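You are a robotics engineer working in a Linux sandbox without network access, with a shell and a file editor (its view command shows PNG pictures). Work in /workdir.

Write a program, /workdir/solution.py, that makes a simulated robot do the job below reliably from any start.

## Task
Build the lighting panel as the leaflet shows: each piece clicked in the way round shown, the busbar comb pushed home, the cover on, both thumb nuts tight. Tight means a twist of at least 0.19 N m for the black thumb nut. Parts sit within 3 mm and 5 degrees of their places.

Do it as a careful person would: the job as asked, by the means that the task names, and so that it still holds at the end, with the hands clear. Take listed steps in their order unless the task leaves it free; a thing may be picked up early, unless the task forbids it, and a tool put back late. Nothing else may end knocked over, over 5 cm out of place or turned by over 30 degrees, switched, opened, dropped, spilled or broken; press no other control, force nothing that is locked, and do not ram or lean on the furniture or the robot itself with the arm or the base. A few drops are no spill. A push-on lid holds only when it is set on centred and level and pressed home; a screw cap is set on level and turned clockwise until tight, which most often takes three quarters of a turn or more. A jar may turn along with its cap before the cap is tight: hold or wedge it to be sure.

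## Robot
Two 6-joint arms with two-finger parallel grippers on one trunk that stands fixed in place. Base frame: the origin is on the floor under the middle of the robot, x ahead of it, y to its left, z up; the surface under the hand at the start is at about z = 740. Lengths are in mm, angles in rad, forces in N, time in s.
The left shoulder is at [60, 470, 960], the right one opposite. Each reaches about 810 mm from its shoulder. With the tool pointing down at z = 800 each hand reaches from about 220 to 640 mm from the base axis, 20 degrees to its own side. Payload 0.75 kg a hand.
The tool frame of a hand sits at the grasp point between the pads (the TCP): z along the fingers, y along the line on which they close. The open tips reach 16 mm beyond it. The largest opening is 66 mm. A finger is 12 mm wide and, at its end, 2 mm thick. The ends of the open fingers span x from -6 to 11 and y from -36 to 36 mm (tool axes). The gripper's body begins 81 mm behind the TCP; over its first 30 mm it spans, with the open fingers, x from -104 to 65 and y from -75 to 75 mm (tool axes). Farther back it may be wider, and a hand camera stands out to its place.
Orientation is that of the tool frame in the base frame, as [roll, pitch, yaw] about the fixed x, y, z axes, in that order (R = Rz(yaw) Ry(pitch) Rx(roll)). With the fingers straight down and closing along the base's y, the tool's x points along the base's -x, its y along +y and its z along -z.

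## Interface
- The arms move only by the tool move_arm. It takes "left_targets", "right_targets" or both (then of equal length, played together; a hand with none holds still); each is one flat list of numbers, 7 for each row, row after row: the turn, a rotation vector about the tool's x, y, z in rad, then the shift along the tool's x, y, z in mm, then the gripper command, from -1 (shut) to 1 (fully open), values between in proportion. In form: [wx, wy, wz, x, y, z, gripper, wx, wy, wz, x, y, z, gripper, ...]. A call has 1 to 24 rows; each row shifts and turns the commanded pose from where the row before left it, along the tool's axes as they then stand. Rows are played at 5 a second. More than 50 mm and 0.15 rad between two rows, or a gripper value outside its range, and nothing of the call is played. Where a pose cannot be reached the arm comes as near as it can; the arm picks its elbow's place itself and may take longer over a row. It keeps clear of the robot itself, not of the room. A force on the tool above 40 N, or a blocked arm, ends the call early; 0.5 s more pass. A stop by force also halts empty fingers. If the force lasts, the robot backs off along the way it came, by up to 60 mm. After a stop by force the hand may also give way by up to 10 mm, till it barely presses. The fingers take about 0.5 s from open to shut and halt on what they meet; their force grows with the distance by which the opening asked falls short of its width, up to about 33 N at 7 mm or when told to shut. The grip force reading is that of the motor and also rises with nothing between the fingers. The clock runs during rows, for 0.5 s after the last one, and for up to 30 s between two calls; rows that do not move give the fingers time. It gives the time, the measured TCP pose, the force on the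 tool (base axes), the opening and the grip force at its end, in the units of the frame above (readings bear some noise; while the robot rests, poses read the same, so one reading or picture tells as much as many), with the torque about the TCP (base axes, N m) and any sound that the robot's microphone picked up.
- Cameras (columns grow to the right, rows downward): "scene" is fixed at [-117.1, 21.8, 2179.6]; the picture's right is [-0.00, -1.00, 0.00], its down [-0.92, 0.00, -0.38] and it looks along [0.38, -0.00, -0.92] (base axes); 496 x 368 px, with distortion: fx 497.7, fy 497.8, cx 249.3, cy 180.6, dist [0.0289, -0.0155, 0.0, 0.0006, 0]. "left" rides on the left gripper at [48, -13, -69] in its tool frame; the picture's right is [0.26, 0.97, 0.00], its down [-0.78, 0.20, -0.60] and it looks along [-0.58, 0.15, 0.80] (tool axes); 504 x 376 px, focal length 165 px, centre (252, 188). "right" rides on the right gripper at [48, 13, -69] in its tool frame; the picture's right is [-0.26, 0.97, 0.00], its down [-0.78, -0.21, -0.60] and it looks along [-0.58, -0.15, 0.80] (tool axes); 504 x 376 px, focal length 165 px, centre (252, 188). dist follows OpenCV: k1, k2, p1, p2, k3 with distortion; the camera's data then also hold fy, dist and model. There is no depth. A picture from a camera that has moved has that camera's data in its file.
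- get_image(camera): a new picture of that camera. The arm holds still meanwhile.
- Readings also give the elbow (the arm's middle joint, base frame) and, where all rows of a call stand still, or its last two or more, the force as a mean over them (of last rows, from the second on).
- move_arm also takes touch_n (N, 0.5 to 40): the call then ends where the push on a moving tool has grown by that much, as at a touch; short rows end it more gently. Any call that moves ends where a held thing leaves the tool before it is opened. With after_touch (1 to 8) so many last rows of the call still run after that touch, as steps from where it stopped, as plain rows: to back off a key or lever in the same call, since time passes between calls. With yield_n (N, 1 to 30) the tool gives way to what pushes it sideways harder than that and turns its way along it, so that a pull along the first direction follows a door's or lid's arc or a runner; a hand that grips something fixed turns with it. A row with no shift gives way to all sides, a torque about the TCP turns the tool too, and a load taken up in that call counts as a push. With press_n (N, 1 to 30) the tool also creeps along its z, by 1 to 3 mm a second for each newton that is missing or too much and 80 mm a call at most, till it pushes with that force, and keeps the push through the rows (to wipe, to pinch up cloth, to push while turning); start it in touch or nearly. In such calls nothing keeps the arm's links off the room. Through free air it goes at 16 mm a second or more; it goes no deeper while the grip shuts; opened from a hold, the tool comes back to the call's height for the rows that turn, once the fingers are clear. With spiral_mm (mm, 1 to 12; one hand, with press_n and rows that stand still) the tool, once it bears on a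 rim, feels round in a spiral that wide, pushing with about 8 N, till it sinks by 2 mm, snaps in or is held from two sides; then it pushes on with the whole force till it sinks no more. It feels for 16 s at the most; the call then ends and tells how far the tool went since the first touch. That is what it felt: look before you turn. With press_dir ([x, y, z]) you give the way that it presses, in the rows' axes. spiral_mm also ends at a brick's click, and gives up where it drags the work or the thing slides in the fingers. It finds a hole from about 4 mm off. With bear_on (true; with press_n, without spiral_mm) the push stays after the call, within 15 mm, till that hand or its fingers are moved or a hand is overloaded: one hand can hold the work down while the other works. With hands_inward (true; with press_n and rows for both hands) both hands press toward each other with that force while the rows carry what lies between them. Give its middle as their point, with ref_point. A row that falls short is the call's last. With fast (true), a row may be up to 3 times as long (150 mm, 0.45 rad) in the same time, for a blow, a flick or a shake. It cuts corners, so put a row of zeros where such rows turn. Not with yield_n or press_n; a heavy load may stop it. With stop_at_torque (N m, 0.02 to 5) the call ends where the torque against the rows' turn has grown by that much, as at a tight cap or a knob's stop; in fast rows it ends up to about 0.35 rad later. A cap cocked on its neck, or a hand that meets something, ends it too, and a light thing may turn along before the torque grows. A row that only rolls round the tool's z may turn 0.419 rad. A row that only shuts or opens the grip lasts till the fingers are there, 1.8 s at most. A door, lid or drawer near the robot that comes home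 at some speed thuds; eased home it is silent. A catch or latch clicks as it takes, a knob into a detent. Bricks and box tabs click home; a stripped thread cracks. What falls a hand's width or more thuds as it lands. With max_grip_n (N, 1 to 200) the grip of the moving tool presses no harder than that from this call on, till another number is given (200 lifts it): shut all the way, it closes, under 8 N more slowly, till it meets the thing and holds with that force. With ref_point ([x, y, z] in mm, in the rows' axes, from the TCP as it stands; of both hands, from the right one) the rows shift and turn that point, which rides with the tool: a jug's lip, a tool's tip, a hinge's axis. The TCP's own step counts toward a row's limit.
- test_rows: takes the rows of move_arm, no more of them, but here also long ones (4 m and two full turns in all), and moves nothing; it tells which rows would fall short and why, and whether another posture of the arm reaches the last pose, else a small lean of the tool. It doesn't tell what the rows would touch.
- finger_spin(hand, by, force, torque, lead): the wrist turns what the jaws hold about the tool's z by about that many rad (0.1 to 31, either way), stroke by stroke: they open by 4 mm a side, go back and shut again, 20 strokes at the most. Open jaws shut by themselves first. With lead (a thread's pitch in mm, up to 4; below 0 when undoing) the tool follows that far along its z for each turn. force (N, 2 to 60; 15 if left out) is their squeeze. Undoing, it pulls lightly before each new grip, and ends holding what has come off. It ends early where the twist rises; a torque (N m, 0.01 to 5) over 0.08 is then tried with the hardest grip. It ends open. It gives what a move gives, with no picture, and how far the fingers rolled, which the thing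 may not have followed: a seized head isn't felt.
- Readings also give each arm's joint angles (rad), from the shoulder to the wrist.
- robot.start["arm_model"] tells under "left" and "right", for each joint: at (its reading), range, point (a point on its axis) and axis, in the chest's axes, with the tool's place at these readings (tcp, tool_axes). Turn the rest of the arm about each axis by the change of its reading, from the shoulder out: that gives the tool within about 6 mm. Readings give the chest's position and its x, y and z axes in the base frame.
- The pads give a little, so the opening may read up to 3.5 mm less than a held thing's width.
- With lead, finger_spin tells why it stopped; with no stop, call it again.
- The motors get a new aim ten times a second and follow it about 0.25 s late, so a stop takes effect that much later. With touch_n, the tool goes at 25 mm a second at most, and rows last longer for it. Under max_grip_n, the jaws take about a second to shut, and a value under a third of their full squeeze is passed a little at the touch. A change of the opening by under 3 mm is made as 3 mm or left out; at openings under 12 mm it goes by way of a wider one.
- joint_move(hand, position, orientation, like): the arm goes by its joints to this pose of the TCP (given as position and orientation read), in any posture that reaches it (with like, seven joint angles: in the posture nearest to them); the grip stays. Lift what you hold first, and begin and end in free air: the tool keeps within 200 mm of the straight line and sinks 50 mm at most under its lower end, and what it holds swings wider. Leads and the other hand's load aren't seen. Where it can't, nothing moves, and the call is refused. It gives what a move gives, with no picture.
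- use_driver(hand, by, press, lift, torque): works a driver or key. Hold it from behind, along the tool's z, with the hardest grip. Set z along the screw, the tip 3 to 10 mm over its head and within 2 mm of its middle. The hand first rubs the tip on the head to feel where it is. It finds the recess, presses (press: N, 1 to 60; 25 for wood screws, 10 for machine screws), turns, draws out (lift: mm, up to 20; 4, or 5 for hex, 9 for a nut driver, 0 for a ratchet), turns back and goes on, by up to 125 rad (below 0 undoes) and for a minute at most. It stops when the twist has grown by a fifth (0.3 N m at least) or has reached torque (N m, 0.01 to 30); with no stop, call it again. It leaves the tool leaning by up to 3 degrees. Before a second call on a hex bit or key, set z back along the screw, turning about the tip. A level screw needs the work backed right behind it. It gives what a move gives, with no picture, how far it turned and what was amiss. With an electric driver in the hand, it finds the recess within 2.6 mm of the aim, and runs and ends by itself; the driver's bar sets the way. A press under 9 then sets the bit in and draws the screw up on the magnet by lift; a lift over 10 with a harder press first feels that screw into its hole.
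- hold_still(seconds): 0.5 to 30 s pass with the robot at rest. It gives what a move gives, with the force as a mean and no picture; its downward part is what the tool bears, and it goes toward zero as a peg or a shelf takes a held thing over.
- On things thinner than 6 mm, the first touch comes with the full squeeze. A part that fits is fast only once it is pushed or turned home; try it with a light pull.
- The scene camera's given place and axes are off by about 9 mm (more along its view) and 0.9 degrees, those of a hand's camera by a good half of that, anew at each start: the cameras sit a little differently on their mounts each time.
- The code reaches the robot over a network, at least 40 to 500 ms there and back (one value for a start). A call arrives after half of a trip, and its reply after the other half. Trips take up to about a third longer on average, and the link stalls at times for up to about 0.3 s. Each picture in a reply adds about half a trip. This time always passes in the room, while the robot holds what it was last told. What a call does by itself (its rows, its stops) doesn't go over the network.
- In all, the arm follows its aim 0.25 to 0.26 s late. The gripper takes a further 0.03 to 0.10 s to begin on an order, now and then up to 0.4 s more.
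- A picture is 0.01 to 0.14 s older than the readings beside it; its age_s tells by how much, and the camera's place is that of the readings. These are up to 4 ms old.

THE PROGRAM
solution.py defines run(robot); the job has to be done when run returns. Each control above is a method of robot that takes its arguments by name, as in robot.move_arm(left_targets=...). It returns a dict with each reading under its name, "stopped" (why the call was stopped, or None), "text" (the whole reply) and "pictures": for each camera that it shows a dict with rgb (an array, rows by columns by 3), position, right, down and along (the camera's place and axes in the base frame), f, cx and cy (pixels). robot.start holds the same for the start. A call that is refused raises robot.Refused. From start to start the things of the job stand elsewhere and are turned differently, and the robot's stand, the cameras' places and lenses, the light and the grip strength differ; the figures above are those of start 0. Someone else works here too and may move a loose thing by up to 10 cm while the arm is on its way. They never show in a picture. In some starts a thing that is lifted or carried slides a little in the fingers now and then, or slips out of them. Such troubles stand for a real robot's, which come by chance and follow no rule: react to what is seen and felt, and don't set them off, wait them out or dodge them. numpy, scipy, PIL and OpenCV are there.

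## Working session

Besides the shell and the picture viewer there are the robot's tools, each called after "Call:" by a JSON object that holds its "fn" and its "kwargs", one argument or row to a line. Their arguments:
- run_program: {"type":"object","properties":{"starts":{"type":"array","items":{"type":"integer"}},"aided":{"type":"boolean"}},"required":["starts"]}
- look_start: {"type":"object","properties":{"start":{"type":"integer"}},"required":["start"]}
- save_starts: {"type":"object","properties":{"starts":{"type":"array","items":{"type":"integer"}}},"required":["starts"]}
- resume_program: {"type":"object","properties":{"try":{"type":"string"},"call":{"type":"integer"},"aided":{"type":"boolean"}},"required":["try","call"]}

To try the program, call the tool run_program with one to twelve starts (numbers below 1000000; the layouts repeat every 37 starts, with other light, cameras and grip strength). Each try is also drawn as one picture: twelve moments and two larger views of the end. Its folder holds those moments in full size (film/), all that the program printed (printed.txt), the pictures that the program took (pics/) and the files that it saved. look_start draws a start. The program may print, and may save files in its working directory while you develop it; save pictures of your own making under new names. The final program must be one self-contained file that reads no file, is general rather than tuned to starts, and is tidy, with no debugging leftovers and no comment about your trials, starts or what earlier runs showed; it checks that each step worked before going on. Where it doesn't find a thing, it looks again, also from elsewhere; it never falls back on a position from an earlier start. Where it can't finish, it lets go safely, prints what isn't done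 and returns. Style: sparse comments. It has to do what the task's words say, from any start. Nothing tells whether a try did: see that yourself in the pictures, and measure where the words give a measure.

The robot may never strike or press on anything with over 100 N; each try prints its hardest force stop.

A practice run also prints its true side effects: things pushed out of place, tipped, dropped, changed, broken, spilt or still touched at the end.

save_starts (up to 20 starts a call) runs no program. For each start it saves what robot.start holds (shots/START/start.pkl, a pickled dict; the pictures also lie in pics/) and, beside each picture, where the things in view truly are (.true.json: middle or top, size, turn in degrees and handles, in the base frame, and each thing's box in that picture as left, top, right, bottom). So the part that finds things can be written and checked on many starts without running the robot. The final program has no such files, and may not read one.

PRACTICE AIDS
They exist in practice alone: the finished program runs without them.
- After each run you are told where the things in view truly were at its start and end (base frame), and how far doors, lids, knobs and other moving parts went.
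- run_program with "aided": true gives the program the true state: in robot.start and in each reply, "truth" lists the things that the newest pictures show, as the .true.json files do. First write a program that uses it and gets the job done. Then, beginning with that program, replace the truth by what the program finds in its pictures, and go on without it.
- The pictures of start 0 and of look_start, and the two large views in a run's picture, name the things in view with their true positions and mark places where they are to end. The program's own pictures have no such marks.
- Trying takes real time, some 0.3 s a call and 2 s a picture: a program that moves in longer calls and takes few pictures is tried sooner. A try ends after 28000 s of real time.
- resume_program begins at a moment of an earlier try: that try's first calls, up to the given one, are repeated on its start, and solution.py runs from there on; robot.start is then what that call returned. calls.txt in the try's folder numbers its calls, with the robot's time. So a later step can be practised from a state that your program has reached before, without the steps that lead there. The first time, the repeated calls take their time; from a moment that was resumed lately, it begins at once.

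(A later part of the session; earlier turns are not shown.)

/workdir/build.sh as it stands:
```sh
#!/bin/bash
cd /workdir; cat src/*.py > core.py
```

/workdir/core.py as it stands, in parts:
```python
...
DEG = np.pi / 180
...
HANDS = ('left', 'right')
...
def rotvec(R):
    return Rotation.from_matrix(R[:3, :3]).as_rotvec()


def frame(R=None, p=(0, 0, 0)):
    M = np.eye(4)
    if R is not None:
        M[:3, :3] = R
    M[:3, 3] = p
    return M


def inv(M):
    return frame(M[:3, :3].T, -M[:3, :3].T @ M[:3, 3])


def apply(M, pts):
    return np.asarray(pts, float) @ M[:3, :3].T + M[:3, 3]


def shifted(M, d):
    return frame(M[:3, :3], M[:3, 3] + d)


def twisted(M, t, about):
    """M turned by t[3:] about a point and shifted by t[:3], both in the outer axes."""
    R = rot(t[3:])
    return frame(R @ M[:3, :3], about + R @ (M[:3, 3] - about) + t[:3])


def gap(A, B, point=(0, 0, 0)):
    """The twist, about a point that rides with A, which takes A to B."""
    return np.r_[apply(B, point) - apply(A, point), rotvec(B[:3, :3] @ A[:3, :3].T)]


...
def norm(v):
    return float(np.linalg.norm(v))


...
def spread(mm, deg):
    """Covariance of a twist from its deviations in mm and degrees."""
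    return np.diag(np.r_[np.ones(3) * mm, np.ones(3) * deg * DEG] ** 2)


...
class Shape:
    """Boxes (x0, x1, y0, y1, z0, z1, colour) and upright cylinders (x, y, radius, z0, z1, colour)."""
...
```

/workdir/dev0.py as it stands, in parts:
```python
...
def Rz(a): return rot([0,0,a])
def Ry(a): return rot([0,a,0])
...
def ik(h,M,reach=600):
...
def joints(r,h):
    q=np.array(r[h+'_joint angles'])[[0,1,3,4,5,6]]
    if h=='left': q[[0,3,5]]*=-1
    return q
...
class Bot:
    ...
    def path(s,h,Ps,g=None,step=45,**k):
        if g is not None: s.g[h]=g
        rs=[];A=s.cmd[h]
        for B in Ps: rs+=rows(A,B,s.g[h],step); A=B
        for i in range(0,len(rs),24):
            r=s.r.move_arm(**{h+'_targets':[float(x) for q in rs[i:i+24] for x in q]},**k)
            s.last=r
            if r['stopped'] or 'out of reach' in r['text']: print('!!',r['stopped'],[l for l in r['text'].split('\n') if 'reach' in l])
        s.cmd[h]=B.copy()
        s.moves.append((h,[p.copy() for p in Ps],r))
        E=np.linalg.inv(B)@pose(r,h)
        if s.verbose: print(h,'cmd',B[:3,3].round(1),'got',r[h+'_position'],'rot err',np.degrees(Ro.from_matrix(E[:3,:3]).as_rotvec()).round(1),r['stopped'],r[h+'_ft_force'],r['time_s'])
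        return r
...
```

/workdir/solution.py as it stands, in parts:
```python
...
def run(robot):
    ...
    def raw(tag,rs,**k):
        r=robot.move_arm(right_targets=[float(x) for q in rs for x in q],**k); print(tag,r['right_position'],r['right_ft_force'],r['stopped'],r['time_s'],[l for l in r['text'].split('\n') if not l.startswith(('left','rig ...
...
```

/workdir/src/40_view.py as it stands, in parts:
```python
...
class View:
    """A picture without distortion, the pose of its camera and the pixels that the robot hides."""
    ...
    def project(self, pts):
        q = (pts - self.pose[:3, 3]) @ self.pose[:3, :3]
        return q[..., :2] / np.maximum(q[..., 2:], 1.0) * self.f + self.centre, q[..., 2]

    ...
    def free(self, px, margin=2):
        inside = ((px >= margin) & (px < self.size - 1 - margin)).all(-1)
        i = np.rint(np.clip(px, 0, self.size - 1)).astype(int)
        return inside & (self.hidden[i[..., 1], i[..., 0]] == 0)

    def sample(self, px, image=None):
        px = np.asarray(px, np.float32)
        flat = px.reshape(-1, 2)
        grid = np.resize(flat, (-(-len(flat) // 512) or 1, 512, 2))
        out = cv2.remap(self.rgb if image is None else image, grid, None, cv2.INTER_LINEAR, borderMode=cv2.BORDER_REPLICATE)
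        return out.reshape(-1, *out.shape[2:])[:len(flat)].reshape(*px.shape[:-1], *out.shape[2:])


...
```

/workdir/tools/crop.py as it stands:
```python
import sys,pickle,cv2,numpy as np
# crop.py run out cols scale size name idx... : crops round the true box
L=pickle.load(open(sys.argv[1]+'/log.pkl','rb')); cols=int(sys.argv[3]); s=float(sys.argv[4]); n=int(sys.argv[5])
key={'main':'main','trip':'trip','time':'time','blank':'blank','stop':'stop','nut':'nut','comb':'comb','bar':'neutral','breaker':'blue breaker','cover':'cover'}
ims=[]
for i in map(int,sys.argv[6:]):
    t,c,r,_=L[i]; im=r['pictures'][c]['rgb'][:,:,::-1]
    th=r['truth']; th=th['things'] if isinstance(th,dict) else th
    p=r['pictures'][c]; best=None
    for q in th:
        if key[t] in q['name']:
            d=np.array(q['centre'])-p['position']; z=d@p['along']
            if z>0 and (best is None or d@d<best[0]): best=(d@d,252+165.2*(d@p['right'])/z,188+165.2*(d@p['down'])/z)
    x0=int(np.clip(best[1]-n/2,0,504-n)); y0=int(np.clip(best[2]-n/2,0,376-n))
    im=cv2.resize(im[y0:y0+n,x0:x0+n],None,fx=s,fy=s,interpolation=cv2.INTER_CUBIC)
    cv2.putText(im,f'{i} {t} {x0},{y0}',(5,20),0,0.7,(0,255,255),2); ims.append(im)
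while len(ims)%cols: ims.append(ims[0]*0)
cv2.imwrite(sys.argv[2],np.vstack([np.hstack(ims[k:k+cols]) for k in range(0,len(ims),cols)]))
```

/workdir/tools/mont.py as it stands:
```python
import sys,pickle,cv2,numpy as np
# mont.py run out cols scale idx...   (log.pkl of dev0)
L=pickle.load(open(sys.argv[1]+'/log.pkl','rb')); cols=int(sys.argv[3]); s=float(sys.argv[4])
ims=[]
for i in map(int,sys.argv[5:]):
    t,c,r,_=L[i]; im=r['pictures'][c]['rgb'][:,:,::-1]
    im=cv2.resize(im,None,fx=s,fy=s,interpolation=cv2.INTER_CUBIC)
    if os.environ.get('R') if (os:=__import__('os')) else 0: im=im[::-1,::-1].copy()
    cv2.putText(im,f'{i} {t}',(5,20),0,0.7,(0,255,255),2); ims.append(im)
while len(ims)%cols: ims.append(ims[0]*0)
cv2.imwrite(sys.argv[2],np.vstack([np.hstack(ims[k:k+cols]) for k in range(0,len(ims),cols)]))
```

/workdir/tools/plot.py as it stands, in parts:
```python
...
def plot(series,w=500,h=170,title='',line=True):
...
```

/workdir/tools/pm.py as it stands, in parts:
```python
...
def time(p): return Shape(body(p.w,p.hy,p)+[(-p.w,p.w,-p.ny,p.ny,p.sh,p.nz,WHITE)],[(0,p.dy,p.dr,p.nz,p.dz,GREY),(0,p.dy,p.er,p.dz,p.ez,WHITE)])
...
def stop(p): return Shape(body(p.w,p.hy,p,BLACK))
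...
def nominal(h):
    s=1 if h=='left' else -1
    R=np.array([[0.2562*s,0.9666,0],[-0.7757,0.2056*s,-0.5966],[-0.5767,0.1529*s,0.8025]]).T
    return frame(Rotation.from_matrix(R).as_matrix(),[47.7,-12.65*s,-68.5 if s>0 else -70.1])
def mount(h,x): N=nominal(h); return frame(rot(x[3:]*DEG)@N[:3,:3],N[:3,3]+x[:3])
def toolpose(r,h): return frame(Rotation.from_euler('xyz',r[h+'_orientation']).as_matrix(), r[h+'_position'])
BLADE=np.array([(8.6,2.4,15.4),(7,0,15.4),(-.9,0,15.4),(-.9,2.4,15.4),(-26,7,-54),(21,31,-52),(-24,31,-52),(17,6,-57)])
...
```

View /workdir/v/a.png

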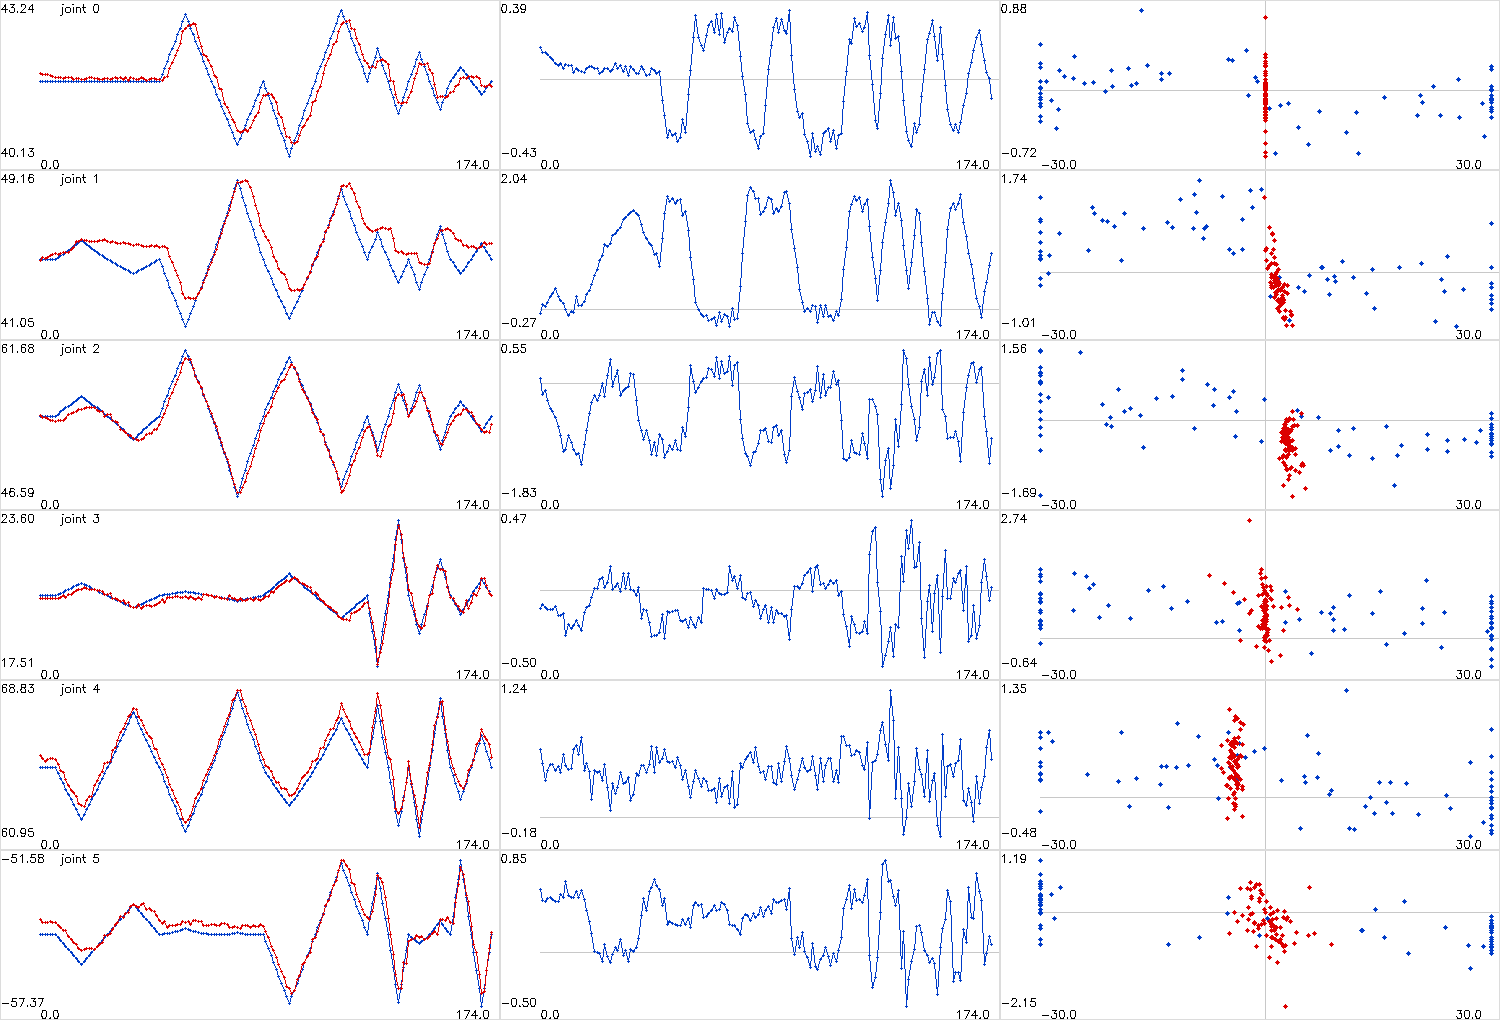

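```bash
cd /workdir
python tools/crop.py runs/005_start0 v/a.png 5 3.2 120 19 20 21 22 23; python - <<'EOF'
import cv2,numpy as np,subprocess
a=cv2.imread('/workdir/v/a.png')
subprocess.run('cd /workdir; R=1 python tools/mont.py runs/005_start0 v/b.png 3 1.27 25 26 28',shell=True)
b=cv2.imread('/workdir/v/b.png'); b=cv2.resize(b,(a.shape[1],b.shape[0]))
cv2.imwrite('/workdir/v/a.png',np.vstack([a,b]))
EOF
```

```text
(no output)
```

View /workdir/v/a.png

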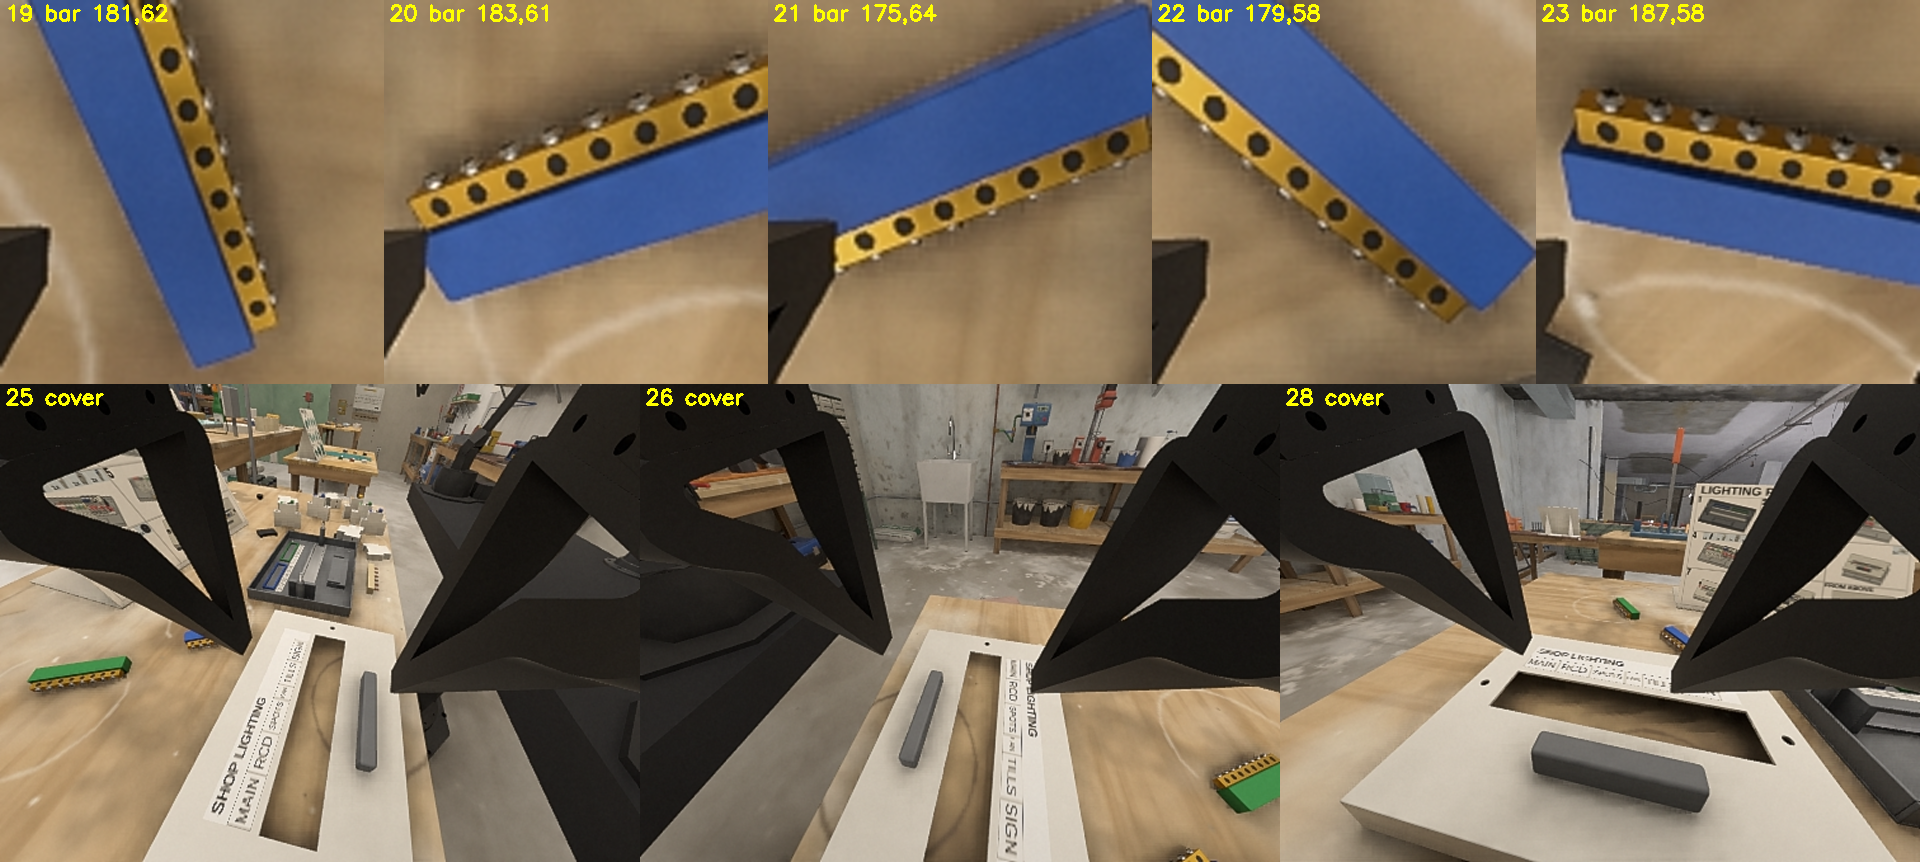

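```bash
cd /workdir; cat > tools/lag.py <<'EOF'
import sys; sys.path.insert(0,'/workdir')
from dev0 import *
np.set_printoptions(precision=2,suppress=True,linewidth=170)
O=pickle.load(open('runs/009_start0/ctl.pkl','rb'))
qc=np.array([ik('right',c,605.8) for t,c,m,r in O]); qm=np.array([ik('right',m,605.8) for t,c,m,r in O])
print(np.abs(qm-[joints(r,'right') for *_,r in O]).max(0)/D)
def chain(q):
    R=Rz(q[0]); ax=[R[:,2],R[:,1]]; p=np.zeros(3); P=[p,p]; R=R@Ry(q[1]); p=p+R@[59.55,0,300]; P.append(p); ax.append(R[:,1]); R=R@Ry(q[2]); p=p+R[:,2]*300; P+=[p,p,p]; ax.append(R[:,2]); R=R@Rz(q[3]); ax.append(R[:,1]); R=R@Ry(q[4]); ax.append(R[:,2]); R=R@Rz(q[5]); return np.array(P),np.array(ax),R
def feat(q):
    P,ax,R=chain(q); g=np.array([0,0,-1.])
    v=[P[2]/300,(P[3]-P[2])/300,R[:,2],R[:,0],R[:,1]]
    return np.array([[np.cross(x,g)@a for x in v] for a in ax])
F=np.array([feat(q) for q in qm]); d=np.diff(qc,axis=0,prepend=qc[:1]); lag=(qm-qc)/D
tag=np.array([t for t,*_ in O])
for j,cols in enumerate([[],[0,1,2],[1,2],[2,3,4],[2,3,4],[3,4]]):
    ok=((tag=='far')|(tag=='near'))&(abs(d[:,j])>1.5*D)
    s=np.sign(d[:,j])
    near=tag=='near'; 
    A=np.c_[F[:,j][:,cols],np.ones(len(s)),s*(tag=='far'),s*near]
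    if j in(1,2): A=np.c_[A,s*F[:,j][:,cols[:-1]].sum(1)]
    x=np.linalg.lstsq(A[ok],lag[ok,j],rcond=None)[0]; r=A@x-lag[:,j]
    print(j,ok.sum(),x,'sd far',r[ok&~near].std().round(2),'near',r[ok&near].std().round(2) if (ok&near).any() else '', 'corr far-near',np.corrcoef(lag[near,j],lag[np.flatnonzero(near)-1,j])[0,1].round(2))
print(np.c_[lag,d/D][175:205])
EOF
python tools/lag.py
```

```text
[0.21 0.17 0.29 0.22 0.24 0.33]
0 76 [-0.04 -0.13  0.  ] sd far 0.22 near  corr far-near 0.98
1 117 [ 1.01  1.89  0.27 -1.97 -0.36 -0.24 -0.23] sd far 0.23 near 0.19 corr far-near 0.41
2 158 [-4.66  0.    4.47 -2.41 -2.53  2.  ] sd far 0.49 near 0.36 corr far-near 0.4
3 94 [ 0.09  0.02 -0.18  0.52 -0.18 -0.29] sd far 0.43 near 0.62 corr far-near 0.88
4 159 [ 0.25  0.01 -0.05  0.23 -0.15 -0.19] sd far 0.32 near 0.29 corr far-near 0.65
5 119 [ 0.15  0.21 -0.17 -0.35 -0.32] sd far 0.36 near 0.43 corr far-near 0.55
[[  -0.23    1.22   -0.71   -0.36   -0.26   -0.47    7.04  -23.02   24.08    6.07   34.08   54.51]
 [  -0.27    0.17   -0.5    -0.04    0.19    0.3     0.      1.11    3.15   -0.23   -3.81   -1.91]
 [  -0.14   -0.41    0.2     0.23    0.26    0.06   20.74   13.35  -18.82  -59.77    6.77  -39.69]
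 [  -0.13   -0.11   -1.11   -0.27    0.53   -0.53    0.      1.16    2.82    0.39   -3.33    2.22]
 [   0.09    0.56   -0.51    0.24    0.39   -0.87  -29.17  -48.09   58.07   55.35  -54.42   96.33]
 [   0.05   -0.57   -0.39    0.19    0.24   -0.07   -0.      2.26    2.99    2.36   -4.81   -3.14]
 [  -0.46   -0.68    0.53    0.84   -0.21   -0.42   10.66   14.36  -12.35  -71.15   20.31   12.7 ]
 [  -0.45   -0.86   -0.27    0.57   -0.23   -0.47   -0.      2.64    2.05   -2.18   -3.16    4.08]
 [  -0.08    0.17    0.19    0.34    0.31    0.15  -55.35   20.67  -45.78   73.36   46.95  -66.02]
 [  -0.05   -0.15   -0.43    0.65    0.42   -0.04   -0.      1.14    2.97   -0.34   -3.74   -1.74]
 [  -0.14    0.31   -0.29    0.32    0.25   -0.31   70.81  -28.73   34.43  -59.47  -17.25  121.94]
 [  -0.13   -0.65   -0.33    0.24    0.27   -0.18    0.      1.8     2.89   -0.46   -3.83    2.76]
 [   0.09    0.42    0.46    0.45    0.21    0.15  -22.89   -4.87   -0.19    4.42  -33.78  -72.12]
 [  -0.     -0.73   -0.21    0.9    -0.01   -0.72    0.      1.79    2.99   -2.81   -4.04    3.81]
 [   0.06   -0.37    0.48    0.45    0.18    0.07  -17.9     5.14  -14.55   34.24   18.59 -161.8 ]
 [   0.09   -0.24   -0.67    0.39    0.48   -0.      0.      1.39    3.16    0.01   -4.56   -0.02]
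 [  -0.2    -0.14    1.18    1.19   -0.39   -0.67  -27.57   23.26  -37.74  -13.57   11.79  106.67]
 [  -0.24   -0.04    0.01    1.24    0.07   -0.33    0.      0.72    3.6    -0.49   -4.2     1.13]
 [  -0.59    1.12   -0.18    0.37   -0.23   -0.04    5.62   -9.19   11.58   46.99   31.26 -100.71]
 [  -0.58   -0.04   -0.76    0.57    0.51    0.1     0.      1.2     3.03   -0.07   -3.54   -2.31]
 [  -0.11    0.87   -0.78    0.33    0.7    -0.43   67.57   -7.95   17.43  -61.9   -28.27  100.74]
 [  -0.1    -0.43   -0.48   -0.19    0.26    0.      0.      2.18    2.07   -1.21   -3.7     2.41]
 [  -0.03   -0.08    0.35    0.71   -0.14   -0.77  -57.86    9.03  -21.71    8.97   34.41   26.88]
 [   0.01   -0.23   -0.47    0.74    0.17   -0.35    0.      1.62    2.35    0.01   -3.71    1.43]
 [  -0.14    0.99    0.19    0.18   -0.06    0.41   28.69   -3.15   -3.94    9.     16.01 -100.29]
 [  -0.14   -0.39   -0.67    0.14    0.21   -0.29    0.      1.38    2.72    0.19   -4.01    0.87]
 [   0.09   -0.1     0.02   -0.2     0.5    -0.42   -1.12   11.65  -30.32   23.33   -2.79   12.79]
 [   0.03    0.06   -1.17    0.06    0.69    0.24    0.      0.21    4.41   -0.09   -4.53   -0.92]
 [  -0.4     0.21   -0.61    0.48    0.67    0.32    4.27   10.12  -16.28  -22.07   -3.49  -31.44]
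 [  -0.32    0.44   -1.02    0.25    0.39   -0.18    0.      0.04    4.7    -0.04   -4.66    0.88]]
```

```bash
cd /workdir; cat > src/30_parts.py <<'EOF'
# ---------------------------------------------------------------- the kit
# Frame of each part as it is fitted: x along the rail, y away from the robot, z up from its foot.

WHITE, SLATE, STEEL, BLACK, GREY = (212, 210, 202), (95, 97, 102), (205, 203, 200), (35, 35, 36), (120, 122, 126)
RED, YELLOW, GREEN, BLUE = (200, 40, 35), (235, 180, 30), (45, 150, 65), (50, 90, 190)
BRASS, CREAM, COPPER = (205, 150, 40), (205, 190, 145), (200, 100, 45)
BOTH = (-1, 1)


def walls(x0, x1, y0, y1, t, z0, z1, colour):
    return [(x0, x1, y0, y0 + t, z0, z1, colour), (x0, x1, y1 - t, y1, z0, z1, colour),
            (x0, x0 + t, y0 + t, y1 - t, z0, z1, colour), (x1 - t, x1, y0 + t, y1 - t, z0, z1, colour)]


def base_shape():
    shelf = (110, 112, 116)
    boxes = [(-142, 142, -97, 97, 0, 4, SLATE), *walls(-143, 143, -98, 98, 2.5, 0, 24.4, SLATE),
             *walls(-107.4, -8.7, 57.7, 82.5, 3.9, 4, 9.4, BLUE), *walls(8.7, 107.4, 57.7, 82.5, 3.9, 4, 9.4, GREEN),
             (-108, 108, 43, 55.8, 4, 4.2, WHITE), (-60.4, 60.4, -81.1, -42.6, 4, 15.6, shelf),
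             (-108.2, 120.4, -12.7, 12.7, 4, 5, STEEL), (-116.7, -108.2, -25.7, 25.7, 4, 40.9, SLATE)]
    for s in BOTH:
        boxes += [(s * 54.7, s * 60.4, -70, -42.7, 15.6, 19.8, shelf), (-108.2, 120.4, s * 12.7, s * 17.3, 12.2, 13.2, STEEL),
                  (-108.2, 120.4, s * 12.7, s * 13.7, 4, 12.2, STEEL)]
    rounds = [c for s in BOTH for c in ((s * 129.3, 0, 7.3, 4, 52.2, SLATE), (s * 129.3, 0, 2.6, 52.2, 70, STEEL))]
    return Shape(boxes, rounds + [(s * 124.8, t * 79.2, 3, 5, 5.4, (170, 170, 170)) for s in BOTH for t in BOTH])


BASE = base_shape()
EOF
cat > src/50_arm.py <<'EOF'
# ---------------------------------------------------------------- arms

UPPER, FORE, WRIST, CRANK = 300.0, 300.0, 199.8, 59.55
LOW = np.array([-2.6, -1.6, 0.24, -2.85, 0.2, -2.85])
HIGH = np.array([2.6, 1.17, 2.9, 2.85, 2.1, 2.85])


def about_y(a):
    c, s, o = np.cos(a), np.sin(a), np.zeros_like(a)
    return np.stack([c, o, s, o, o + 1, o, -s, o, c], -1).reshape(*np.shape(a), 3, 3)


def about_z(a):
    c, s, o = np.cos(a), np.sin(a), np.zeros_like(a)
    return np.stack([c, -s, o, s, c, o, o, o, o + 1], -1).reshape(*np.shape(a), 3, 3)


def forward(shoulder, q):
    """Tool poses for rows of joint angles."""
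    q = np.moveaxis(np.asarray(q, float), -1, 0)
    upper = about_z(q[0]) @ about_y(q[1])
    fore = upper @ about_y(q[2])
    M = np.zeros((*q.shape[1:], 4, 4))
    M[..., :3, :3] = fore @ about_z(q[3]) @ about_y(q[4]) @ about_z(q[5])
    M[..., :3, 3] = shoulder + upper @ [CRANK, 0, UPPER] + fore[..., 2] * FORE + M[..., :3, 2] * WRIST
    M[..., 3, 3] = 1
    return M


def inverse(shoulder, M):
    """Joint angles for tool poses, elbow up, and the distance from the shoulder to the wrist."""
    w = M[..., :3, 3] - WRIST * M[..., :3, 2] - shoulder
    span, upper, bend = np.linalg.norm(w, axis=-1), np.hypot(CRANK, UPPER), np.arctan2(CRANK, UPPER)
    waist = np.arctan2(w[..., 1], w[..., 0])
    elbow = np.arccos(np.clip((span ** 2 - upper ** 2 - FORE ** 2) / (2 * upper * FORE), -1, 1))
    lean = np.arctan2(np.hypot(w[..., 0], w[..., 1]), w[..., 2]) - np.arctan2(FORE * np.sin(elbow), upper + FORE * np.cos(elbow))
    R = np.swapaxes(about_z(waist) @ about_y(lean + elbow), -1, -2) @ M[..., :3, :3]
    return np.stack([waist, lean - bend, elbow + bend, np.arctan2(R[..., 1, 2], R[..., 0, 2]),
                     np.arccos(np.clip(R[..., 2, 2], -1, 1)), np.arctan2(R[..., 2, 1], -R[..., 2, 0])], -1), span


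def between(A, B, step=8.0, turn=0.05):
    """Poses along the straight way from A to B, without A."""
    t = gap(A, B)
    n = int(max(norm(t[:3]) / step, norm(t[3:]) / turn)) + 1
    return np.array([twisted(A, t * k / n, A[:3, 3]) for k in range(1, n + 1)])


class Arm:
    """One arm. Poses and angles are true ones, that is readings plus offset; read and aim are in the motors' terms."""

    def __init__(self, robot, hand, listen):
        self.robot, self.hand, self.listen = robot, hand, listen
        self.side = 1 if hand == 'left' else -1
        self.shoulder = np.array([60.0, 470.0 * self.side, 960.0])
        self.offset, self.lift = np.zeros(6), 0.0
        self.note(robot.start)
        self.aim, self.grip, self.adrift = self.commanded(self.read), 1.0, True
        self.learnt = np.zeros((2, 6))
        self.home = np.array([-1.6 * self.side, -0.4, 1.8, 0, 1.7, 0])

    def note(self, reply):
        h = self.hand
        if h + '_position' in reply:
            self.told = frame(Rotation.from_euler('xyz', reply[h + '_orientation']).as_matrix(), reply[h + '_position'])
            self.read = inverse(self.shoulder, self.told)[0]
            self.width = reply.get(h + '_width', getattr(self, 'width', 66.0))
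            self.force = np.array(reply.get(h + '_ft_force', np.zeros(3)))

    @property
    def q(self):
        return self.read + self.offset

    @property
    def pose(self):
        return self.place(self.q)

    def place(self, q):
        return forward(self.shoulder + Z * self.lift, q)

    def solve(self, M):
        return inverse(self.shoulder + Z * self.lift, M)[0]

    def room(self, M):
        """How far the poses lie within the arm's reach and joint ranges, roughly in mm."""
        q, span = inverse(self.shoulder + Z * self.lift, M)
        q = q - self.offset
        return np.minimum(np.minimum(q - LOW, HIGH - q).min(-1) * 100, np.minimum(601 - span, span - 200))

    def commanded(self, angles):
        return forward(self.shoulder, angles)

    def lead(self, angles, way):
        """By how much the aim must lead joints that travel this way (-1 to 1), for their friction and sag."""
        reach = np.sin(angles[1] + 0.2) + np.sin(angles[1] + angles[2])
        sag = np.array([0, 0.85 * reach - 0.9, -0.2, 0, 0.2, 0])
        band = np.array([0.3, 0.2 + 0.33 * reach, 0.5, 0.15, 0.15, 0.25])
        return (band * way - sag) * DEG + self.learnt[0] * (1 - way) / 2 + self.learnt[1] * (1 + way) / 2

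    def rows(self, aims):
        rows, A = [], self.aim
        for goal in aims:
            for B in between(A, goal, 48, 0.145):
                rows.append(([*rotvec(A[:3, :3].T @ B[:3, :3]), *((B - A)[:3, 3] @ A[:3, :3]), self.grip], B))
                A = B
        return rows

    def play(self, aims, **options):
        """Plays commanded poses; gives the reason if the call ended early."""
        rows = self.rows(aims)
        for k in range(0, len(rows), 24):
            some, before = rows[k:k + 24], self.aim
            reply = self.robot.move_arm(**{self.hand + '_targets': [float(v) for row, _ in some for v in row]}, **options)
            self.listen(reply)
            self.aim = some[-1][1]
            why = reply['stopped'] or ('out of reach' if 'out of reach' in reply['text'] else None)
            if why:
                way = np.concatenate([between(A, B, 0.5) for A, B in itertools.pairwise([before] + [B for _, B in some])])
                on_line = way[np.linalg.norm(way[:, :3, 3] - self.told[:3, 3], axis=1).argmin()]
                self.aim, self.adrift = on_line if 'line' in why else self.told, True
                return why
        return None

    def follow(self, path, pace=1.0, **options):
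        """Travels through these joint angles, easing in and out."""
        path = np.vstack([self.q, path]) - self.offset
        path = np.vstack([np.linspace(a, b, 2 + int(np.abs(b - a).max() / 0.02))[:-1] for a, b in itertools.pairwise(path)] + [path[-1]])
        poses = self.commanded(path)
        cost = np.maximum(np.linalg.norm(np.diff(poses[:, :3, 3], axis=0), axis=1) / 36,
                          np.linalg.norm(np.diff(poses[:, :3, :3], axis=0), axis=(1, 2)) / 0.17)
        along = np.r_[0, np.cumsum(cost + 1e-9)] / pace
        marks = [along[-1]]
        while True:
            step = min(1.0, 0.15 + 0.8 * (along[-1] - marks[-1]), 0.3 + 0.5 * marks[-1])
            if marks[-1] - step < 0.05:
                break
            marks.append(marks[-1] - step)
        stops = np.array([np.interp(marks[::-1], along, joint) for joint in path.T]).T
        way, last, aims = np.zeros(6), self.read, []
        for angles in stops:
            moved = np.abs(angles - last) > 0.1 * DEG
            way, last = np.where(moved, np.sign(angles - last), way), np.where(moved, angles, last)
            aims.append(angles + self.lead(angles, way))
        return self.play(self.commanded(aims), **options)

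    def nudge(self, M, learn=True, **options):
        """One short step to a pose; joints that are there already keep their aim."""
        goal, aim = self.solve(M) - self.offset, inverse(self.shoulder, self.aim)[0]
        way = np.sign(goal - self.read) * (np.abs(goal - self.read) > np.array([0.04, 0.05, 0.06, 0.15, 0.12, 0.2]) * DEG)
        aim = np.where(way, goal + self.lead(goal, way), aim)
        why = self.play(between(self.aim, self.commanded(aim), 14), **options)
        if learn and not why:
            miss = np.clip(aim - self.read - self.lead(self.read, way), -0.01, 0.01) * 0.75
            self.learnt += miss * np.array([way < 0, way > 0])
            self.learnt = np.clip(self.learnt, -0.02, 0.02)
        return why

    def settle(self, M, point=(0, 0, 0), within=(1.0, 1.0, 1.0), tries=8):
        """Steps until a point that rides with the tool is in place."""
        for _ in range(tries):
            t = gap(self.pose, M, point)
            if norm(t[:3] / within) < 1 and norm(t[3:]) < 0.012:
                return True
            if self.nudge(M):
                break
        return False

    def line(self, M, pace=0.5, **options):
        return self.follow(self.solve(between(self.pose, M)), pace, **options)

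    def push(self, shift, step=10, **options):
        """Shifts the commanded pose as it stands."""
        return self.play(between(self.aim, shifted(self.aim, shift), step), **options)

    def jaws(self, width, **options):
        self.grip = float(np.clip(width / 33 - 1, -1, 1))
        return self.play([self.aim], **options)

    def anchor(self):
        """Makes the commanded pose a known one again; for free air only."""
        if self.adrift:
            q = self.read
            M = self.commanded(q + self.lead(q, np.zeros(6)))
            like = np.array([q[0], q[1], 0, q[2], q[3], q[4], q[5]]) * [-self.side, 1, 1, 1, -self.side, 1, -self.side]
            self.listen(self.robot.joint_move(hand=self.hand, position=M[:3, 3].tolist(), like=like.tolist(),
                                              orientation=Rotation.from_matrix(M[:3, :3]).as_euler('xyz').tolist()))
            self.aim, self.adrift = M, False
        self.learnt *= 0.5


EOF
cat > src/45_hand.py <<'EOF'
# ---------------------------------------------------------------- the hand and its camera
# Finger points are in tool axes, with y counted outward from the jaw.

BLADE = np.array([(8.6, 2.4, 15.4), (7, 0, 15.4), (-0.9, 0, 15.4), (-0.9, 2.4, 15.4), (-26, 7, -54), (21, 31, -52),
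                  (-24, 31, -52), (17, 6, -57)])
HEEL = np.array([(x, y, z) for x, z in ((19, -39), (25, -47), (25, -58), (22, -75), (-22, -75), (-22, -60)) for y in (7, 30)])
OUTLINE = np.array([[(15.9, 17.42, -20), (8.57, 2.37, 15.36)], [(-0.85, -0.07, 15.3), (-22.93, 6.08, -45)],
                    [(7.02, 0, 15.36), (-0.85, -0.07, 15.3)]])


def on_finger(pts, width, side):
    return (pts + Y * width / 2) * [1, side, 1]


def hide_fingers(view, mount, width):
    for side, hull in itertools.product(BOTH, (BLADE, HEEL)):
        q = apply(inv(mount), on_finger(hull, width, side))
        px = q[:, :2] / np.maximum(q[:, 2:], 2) * view.f + view.centre
        cv2.fillConvexPoly(view.hidden, cv2.convexHull(np.rint(px).astype(np.int32)), 1)
    view.hidden = cv2.dilate(view.hidden, np.ones((5, 5), np.uint8))


def find_mount(shots, nominal):
    """The camera's pose in the tool frame, from the fingers' outlines in (picture, opening) pairs."""
    views = [(View(picture, nominal), width) for picture, width in shots]
    for view, _ in views:
        view.grey = cv2.GaussianBlur(view.raw.mean(2), (0, 0), 0.6)

    def drawn(view, width, side, x):
        view.pose = twisted(nominal, x, nominal[:3, 3])
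        a, b = np.swapaxes(view.project(on_finger(OUTLINE, width, side))[0], 0, 1)
        way = (b - a) / np.linalg.norm(b - a, axis=1)[:, None]
        normal = way @ [[0, 1], [-1, 0]]
        inside = view.project(on_finger(np.array([3.0, 8, -15]), width, side))[0]
        return a, b, normal * -np.sign(((inside - a) * normal).sum(1))[:, None]

    def measure(x, reach):
        found, offsets = [], np.arange(-reach - 3, reach + 2.1, 0.5)
        for (view, width), side in itertools.product(views, BOTH):
            for k, (a, b, normal) in enumerate(zip(*drawn(view, width, side, x))):
                length = norm(b - a)
                s = np.arange(max(3, length - 90) if k == 0 else 3, length - 2.5, 1.5 if k == 2 else 5)
                if len(s) and (k == 0 or width / 2 - side * view.pose[1, 3] > 9):
                    px = a + s[:, None] * (b - a) / length
                    grey = view.sample(px[:, None] + offsets[:, None] * normal, view.grey)
                    slope = (grey[:, 6:] - grey[:, 2:-4]) * (grey[:, :-6] < 75)
                    i, j = np.arange(len(s)), np.clip(slope.argmax(1), 1, slope.shape[1] - 2)
                    bend = np.minimum(slope[i, j - 1] - 2 * slope[i, j] + slope[i, j + 1], -1e-3)
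                    at = offsets[j + 4] + np.clip(0.25 * (slope[i, j - 1] - slope[i, j + 1]) / bend, -0.5, 0.5)
                    found.append((view, width, side, k, (px + at[:, None] * normal)[(slope[i, j] > 25) & view.free(px, 3)]))
        return found

    def misses(x, found):
        lines = [drawn(view, width, side, x) for view, width, side, _, _ in found]
        return np.concatenate([(px - a[k]) @ normal[k] for (*_, k, px), (a, _, normal) in zip(found, lines)])

    x, prior = np.zeros(6), np.linalg.inv(spread(4, 0.35))
    for reach, scale in ((30, 14), (22, 9), (12, 5), (8, 3), (5, 2), (3, 1), (3, 0.7)):
        found = measure(x, reach)
        for _ in range(4):
            r = misses(x, found)
            J = np.array([(misses(x + d * 1e-4, found) - r) * 1e4 for d in np.eye(6)]).T
            w = 4 / (1 + (r / scale) ** 2) ** 2
            x = x - np.linalg.solve(J.T @ (J * w[:, None]) + prior, J.T @ (w * r) + prior @ x)
    return twisted(nominal, x, nominal[:3, 3]), int((np.abs(misses(x, found)) < 0.8).sum())


def camera_pose(picture):
    R = np.array([picture['right'], picture['down'], picture['along']], float).T
    return frame(Rotation.from_matrix(R).as_matrix(), picture['position'])


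def usual_mount(side):
    R = np.array([[0.2562 * side, 0.9666, 0], [-0.7757, 0.2056 * side, -0.5966], [-0.5767, 0.1529 * side, 0.8025]]).T
    return frame(Rotation.from_matrix(R).as_matrix(), (47.7, -12.65 * side, -69.3))


EOF
./build.sh; cat > tools/t1.py <<'EOF'
from pm import *
import time
np.set_printoptions(precision=2,suppress=True,linewidth=170)
g,XX=pickle.load(open('fing.pkl','rb')); E=[]
for s in range(37):
    d=pickle.load(open(f'shots/{s}/start.pkl','rb'))
    for k,h in enumerate(HANDS):
        t=time.time(); M,n=find_mount([(d['pictures'][h],66)],usual_mount(1-2*k)); e=gap(M,mount(h,XX[2*s+k])); E.append(np.r_[e[:3],e[3:]/DEG,n,time.time()-t])
E=np.array(E); print(E.mean(0),abs(E).max(0),E[:,6].min())
print(d['arm_model']['left'], d['pictures']['scene'].keys())
EOF
python tools/t1.py
```

```text
[-0.01  0.   -0.    0.    0.    0.   90.78  0.07] [  0.27   0.24   0.15   0.12   0.19   0.08 123.     0.07] 73.0
{'at': [1.0006, 0.74526, 0.0, 0.71593, 0.00017, 1.70641, 0.99239], 'range': [[-3.05433, 3.05433], [-1.81514, 1.22173], [0.0, 0.0], [0.03491, 3.10669], [-3.05433, 3.05433], [-1.8326, 2.19911], [-3.05433, 3.05433]], 'point': [[60.0, 470.0, -48.1], [60.0, 470.0, 0.0], [60.0, 470.0, 0.0], [193.5, 261.9, 180.1], [300.8, 94.6, 202.0], [354.4, 10.9, 212.9], [353.0, 13.2, 108.2]], 'axis': [[0.0, 0.0, -1.0], [0.8418, 0.5399, 0.0], [0.0, 0.0, 0.0], [0.8418, 0.5399, 0.0], [-0.5366, 0.8367, -0.1095], [0.8418, 0.5399, -0.0001], [0.0141, -0.0218, 0.9997]], 'slides': [False, False, False, False, False, False, False], 'tcp': [351.7, 15.3, 13.3], 'tool_axes': [[-0.9999, 0.0073, 0.0135], [0.0076, 0.9997, 0.0217], [-0.0133, 0.0218, -0.9997]]} dict_keys(['position', 'right', 'down', 'along', 'f', 'cx', 'cy', 'fy', 'dist', 'model', 'age_s', 'rgb'])
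```

```bash
cd /workdir; python - <<'EOF'
import pickle,cv2,numpy as np
ims=[]
for s in (1,4,7,11,14,18,22,26,29,31,33,36):
    d=pickle.load(open(f'shots/{s}/start.pkl','rb')); im=d['pictures']['scene']['rgb'][:,:,::-1].copy(); cv2.putText(im,str(s),(5,20),0,.7,(0,0,255),2); ims.append(im)
cv2.imwrite('v/a.png',np.vstack([np.hstack(ims[k:k+4]) for k in range(0,12,4)]))
EOF
```

```text
(no output)
```

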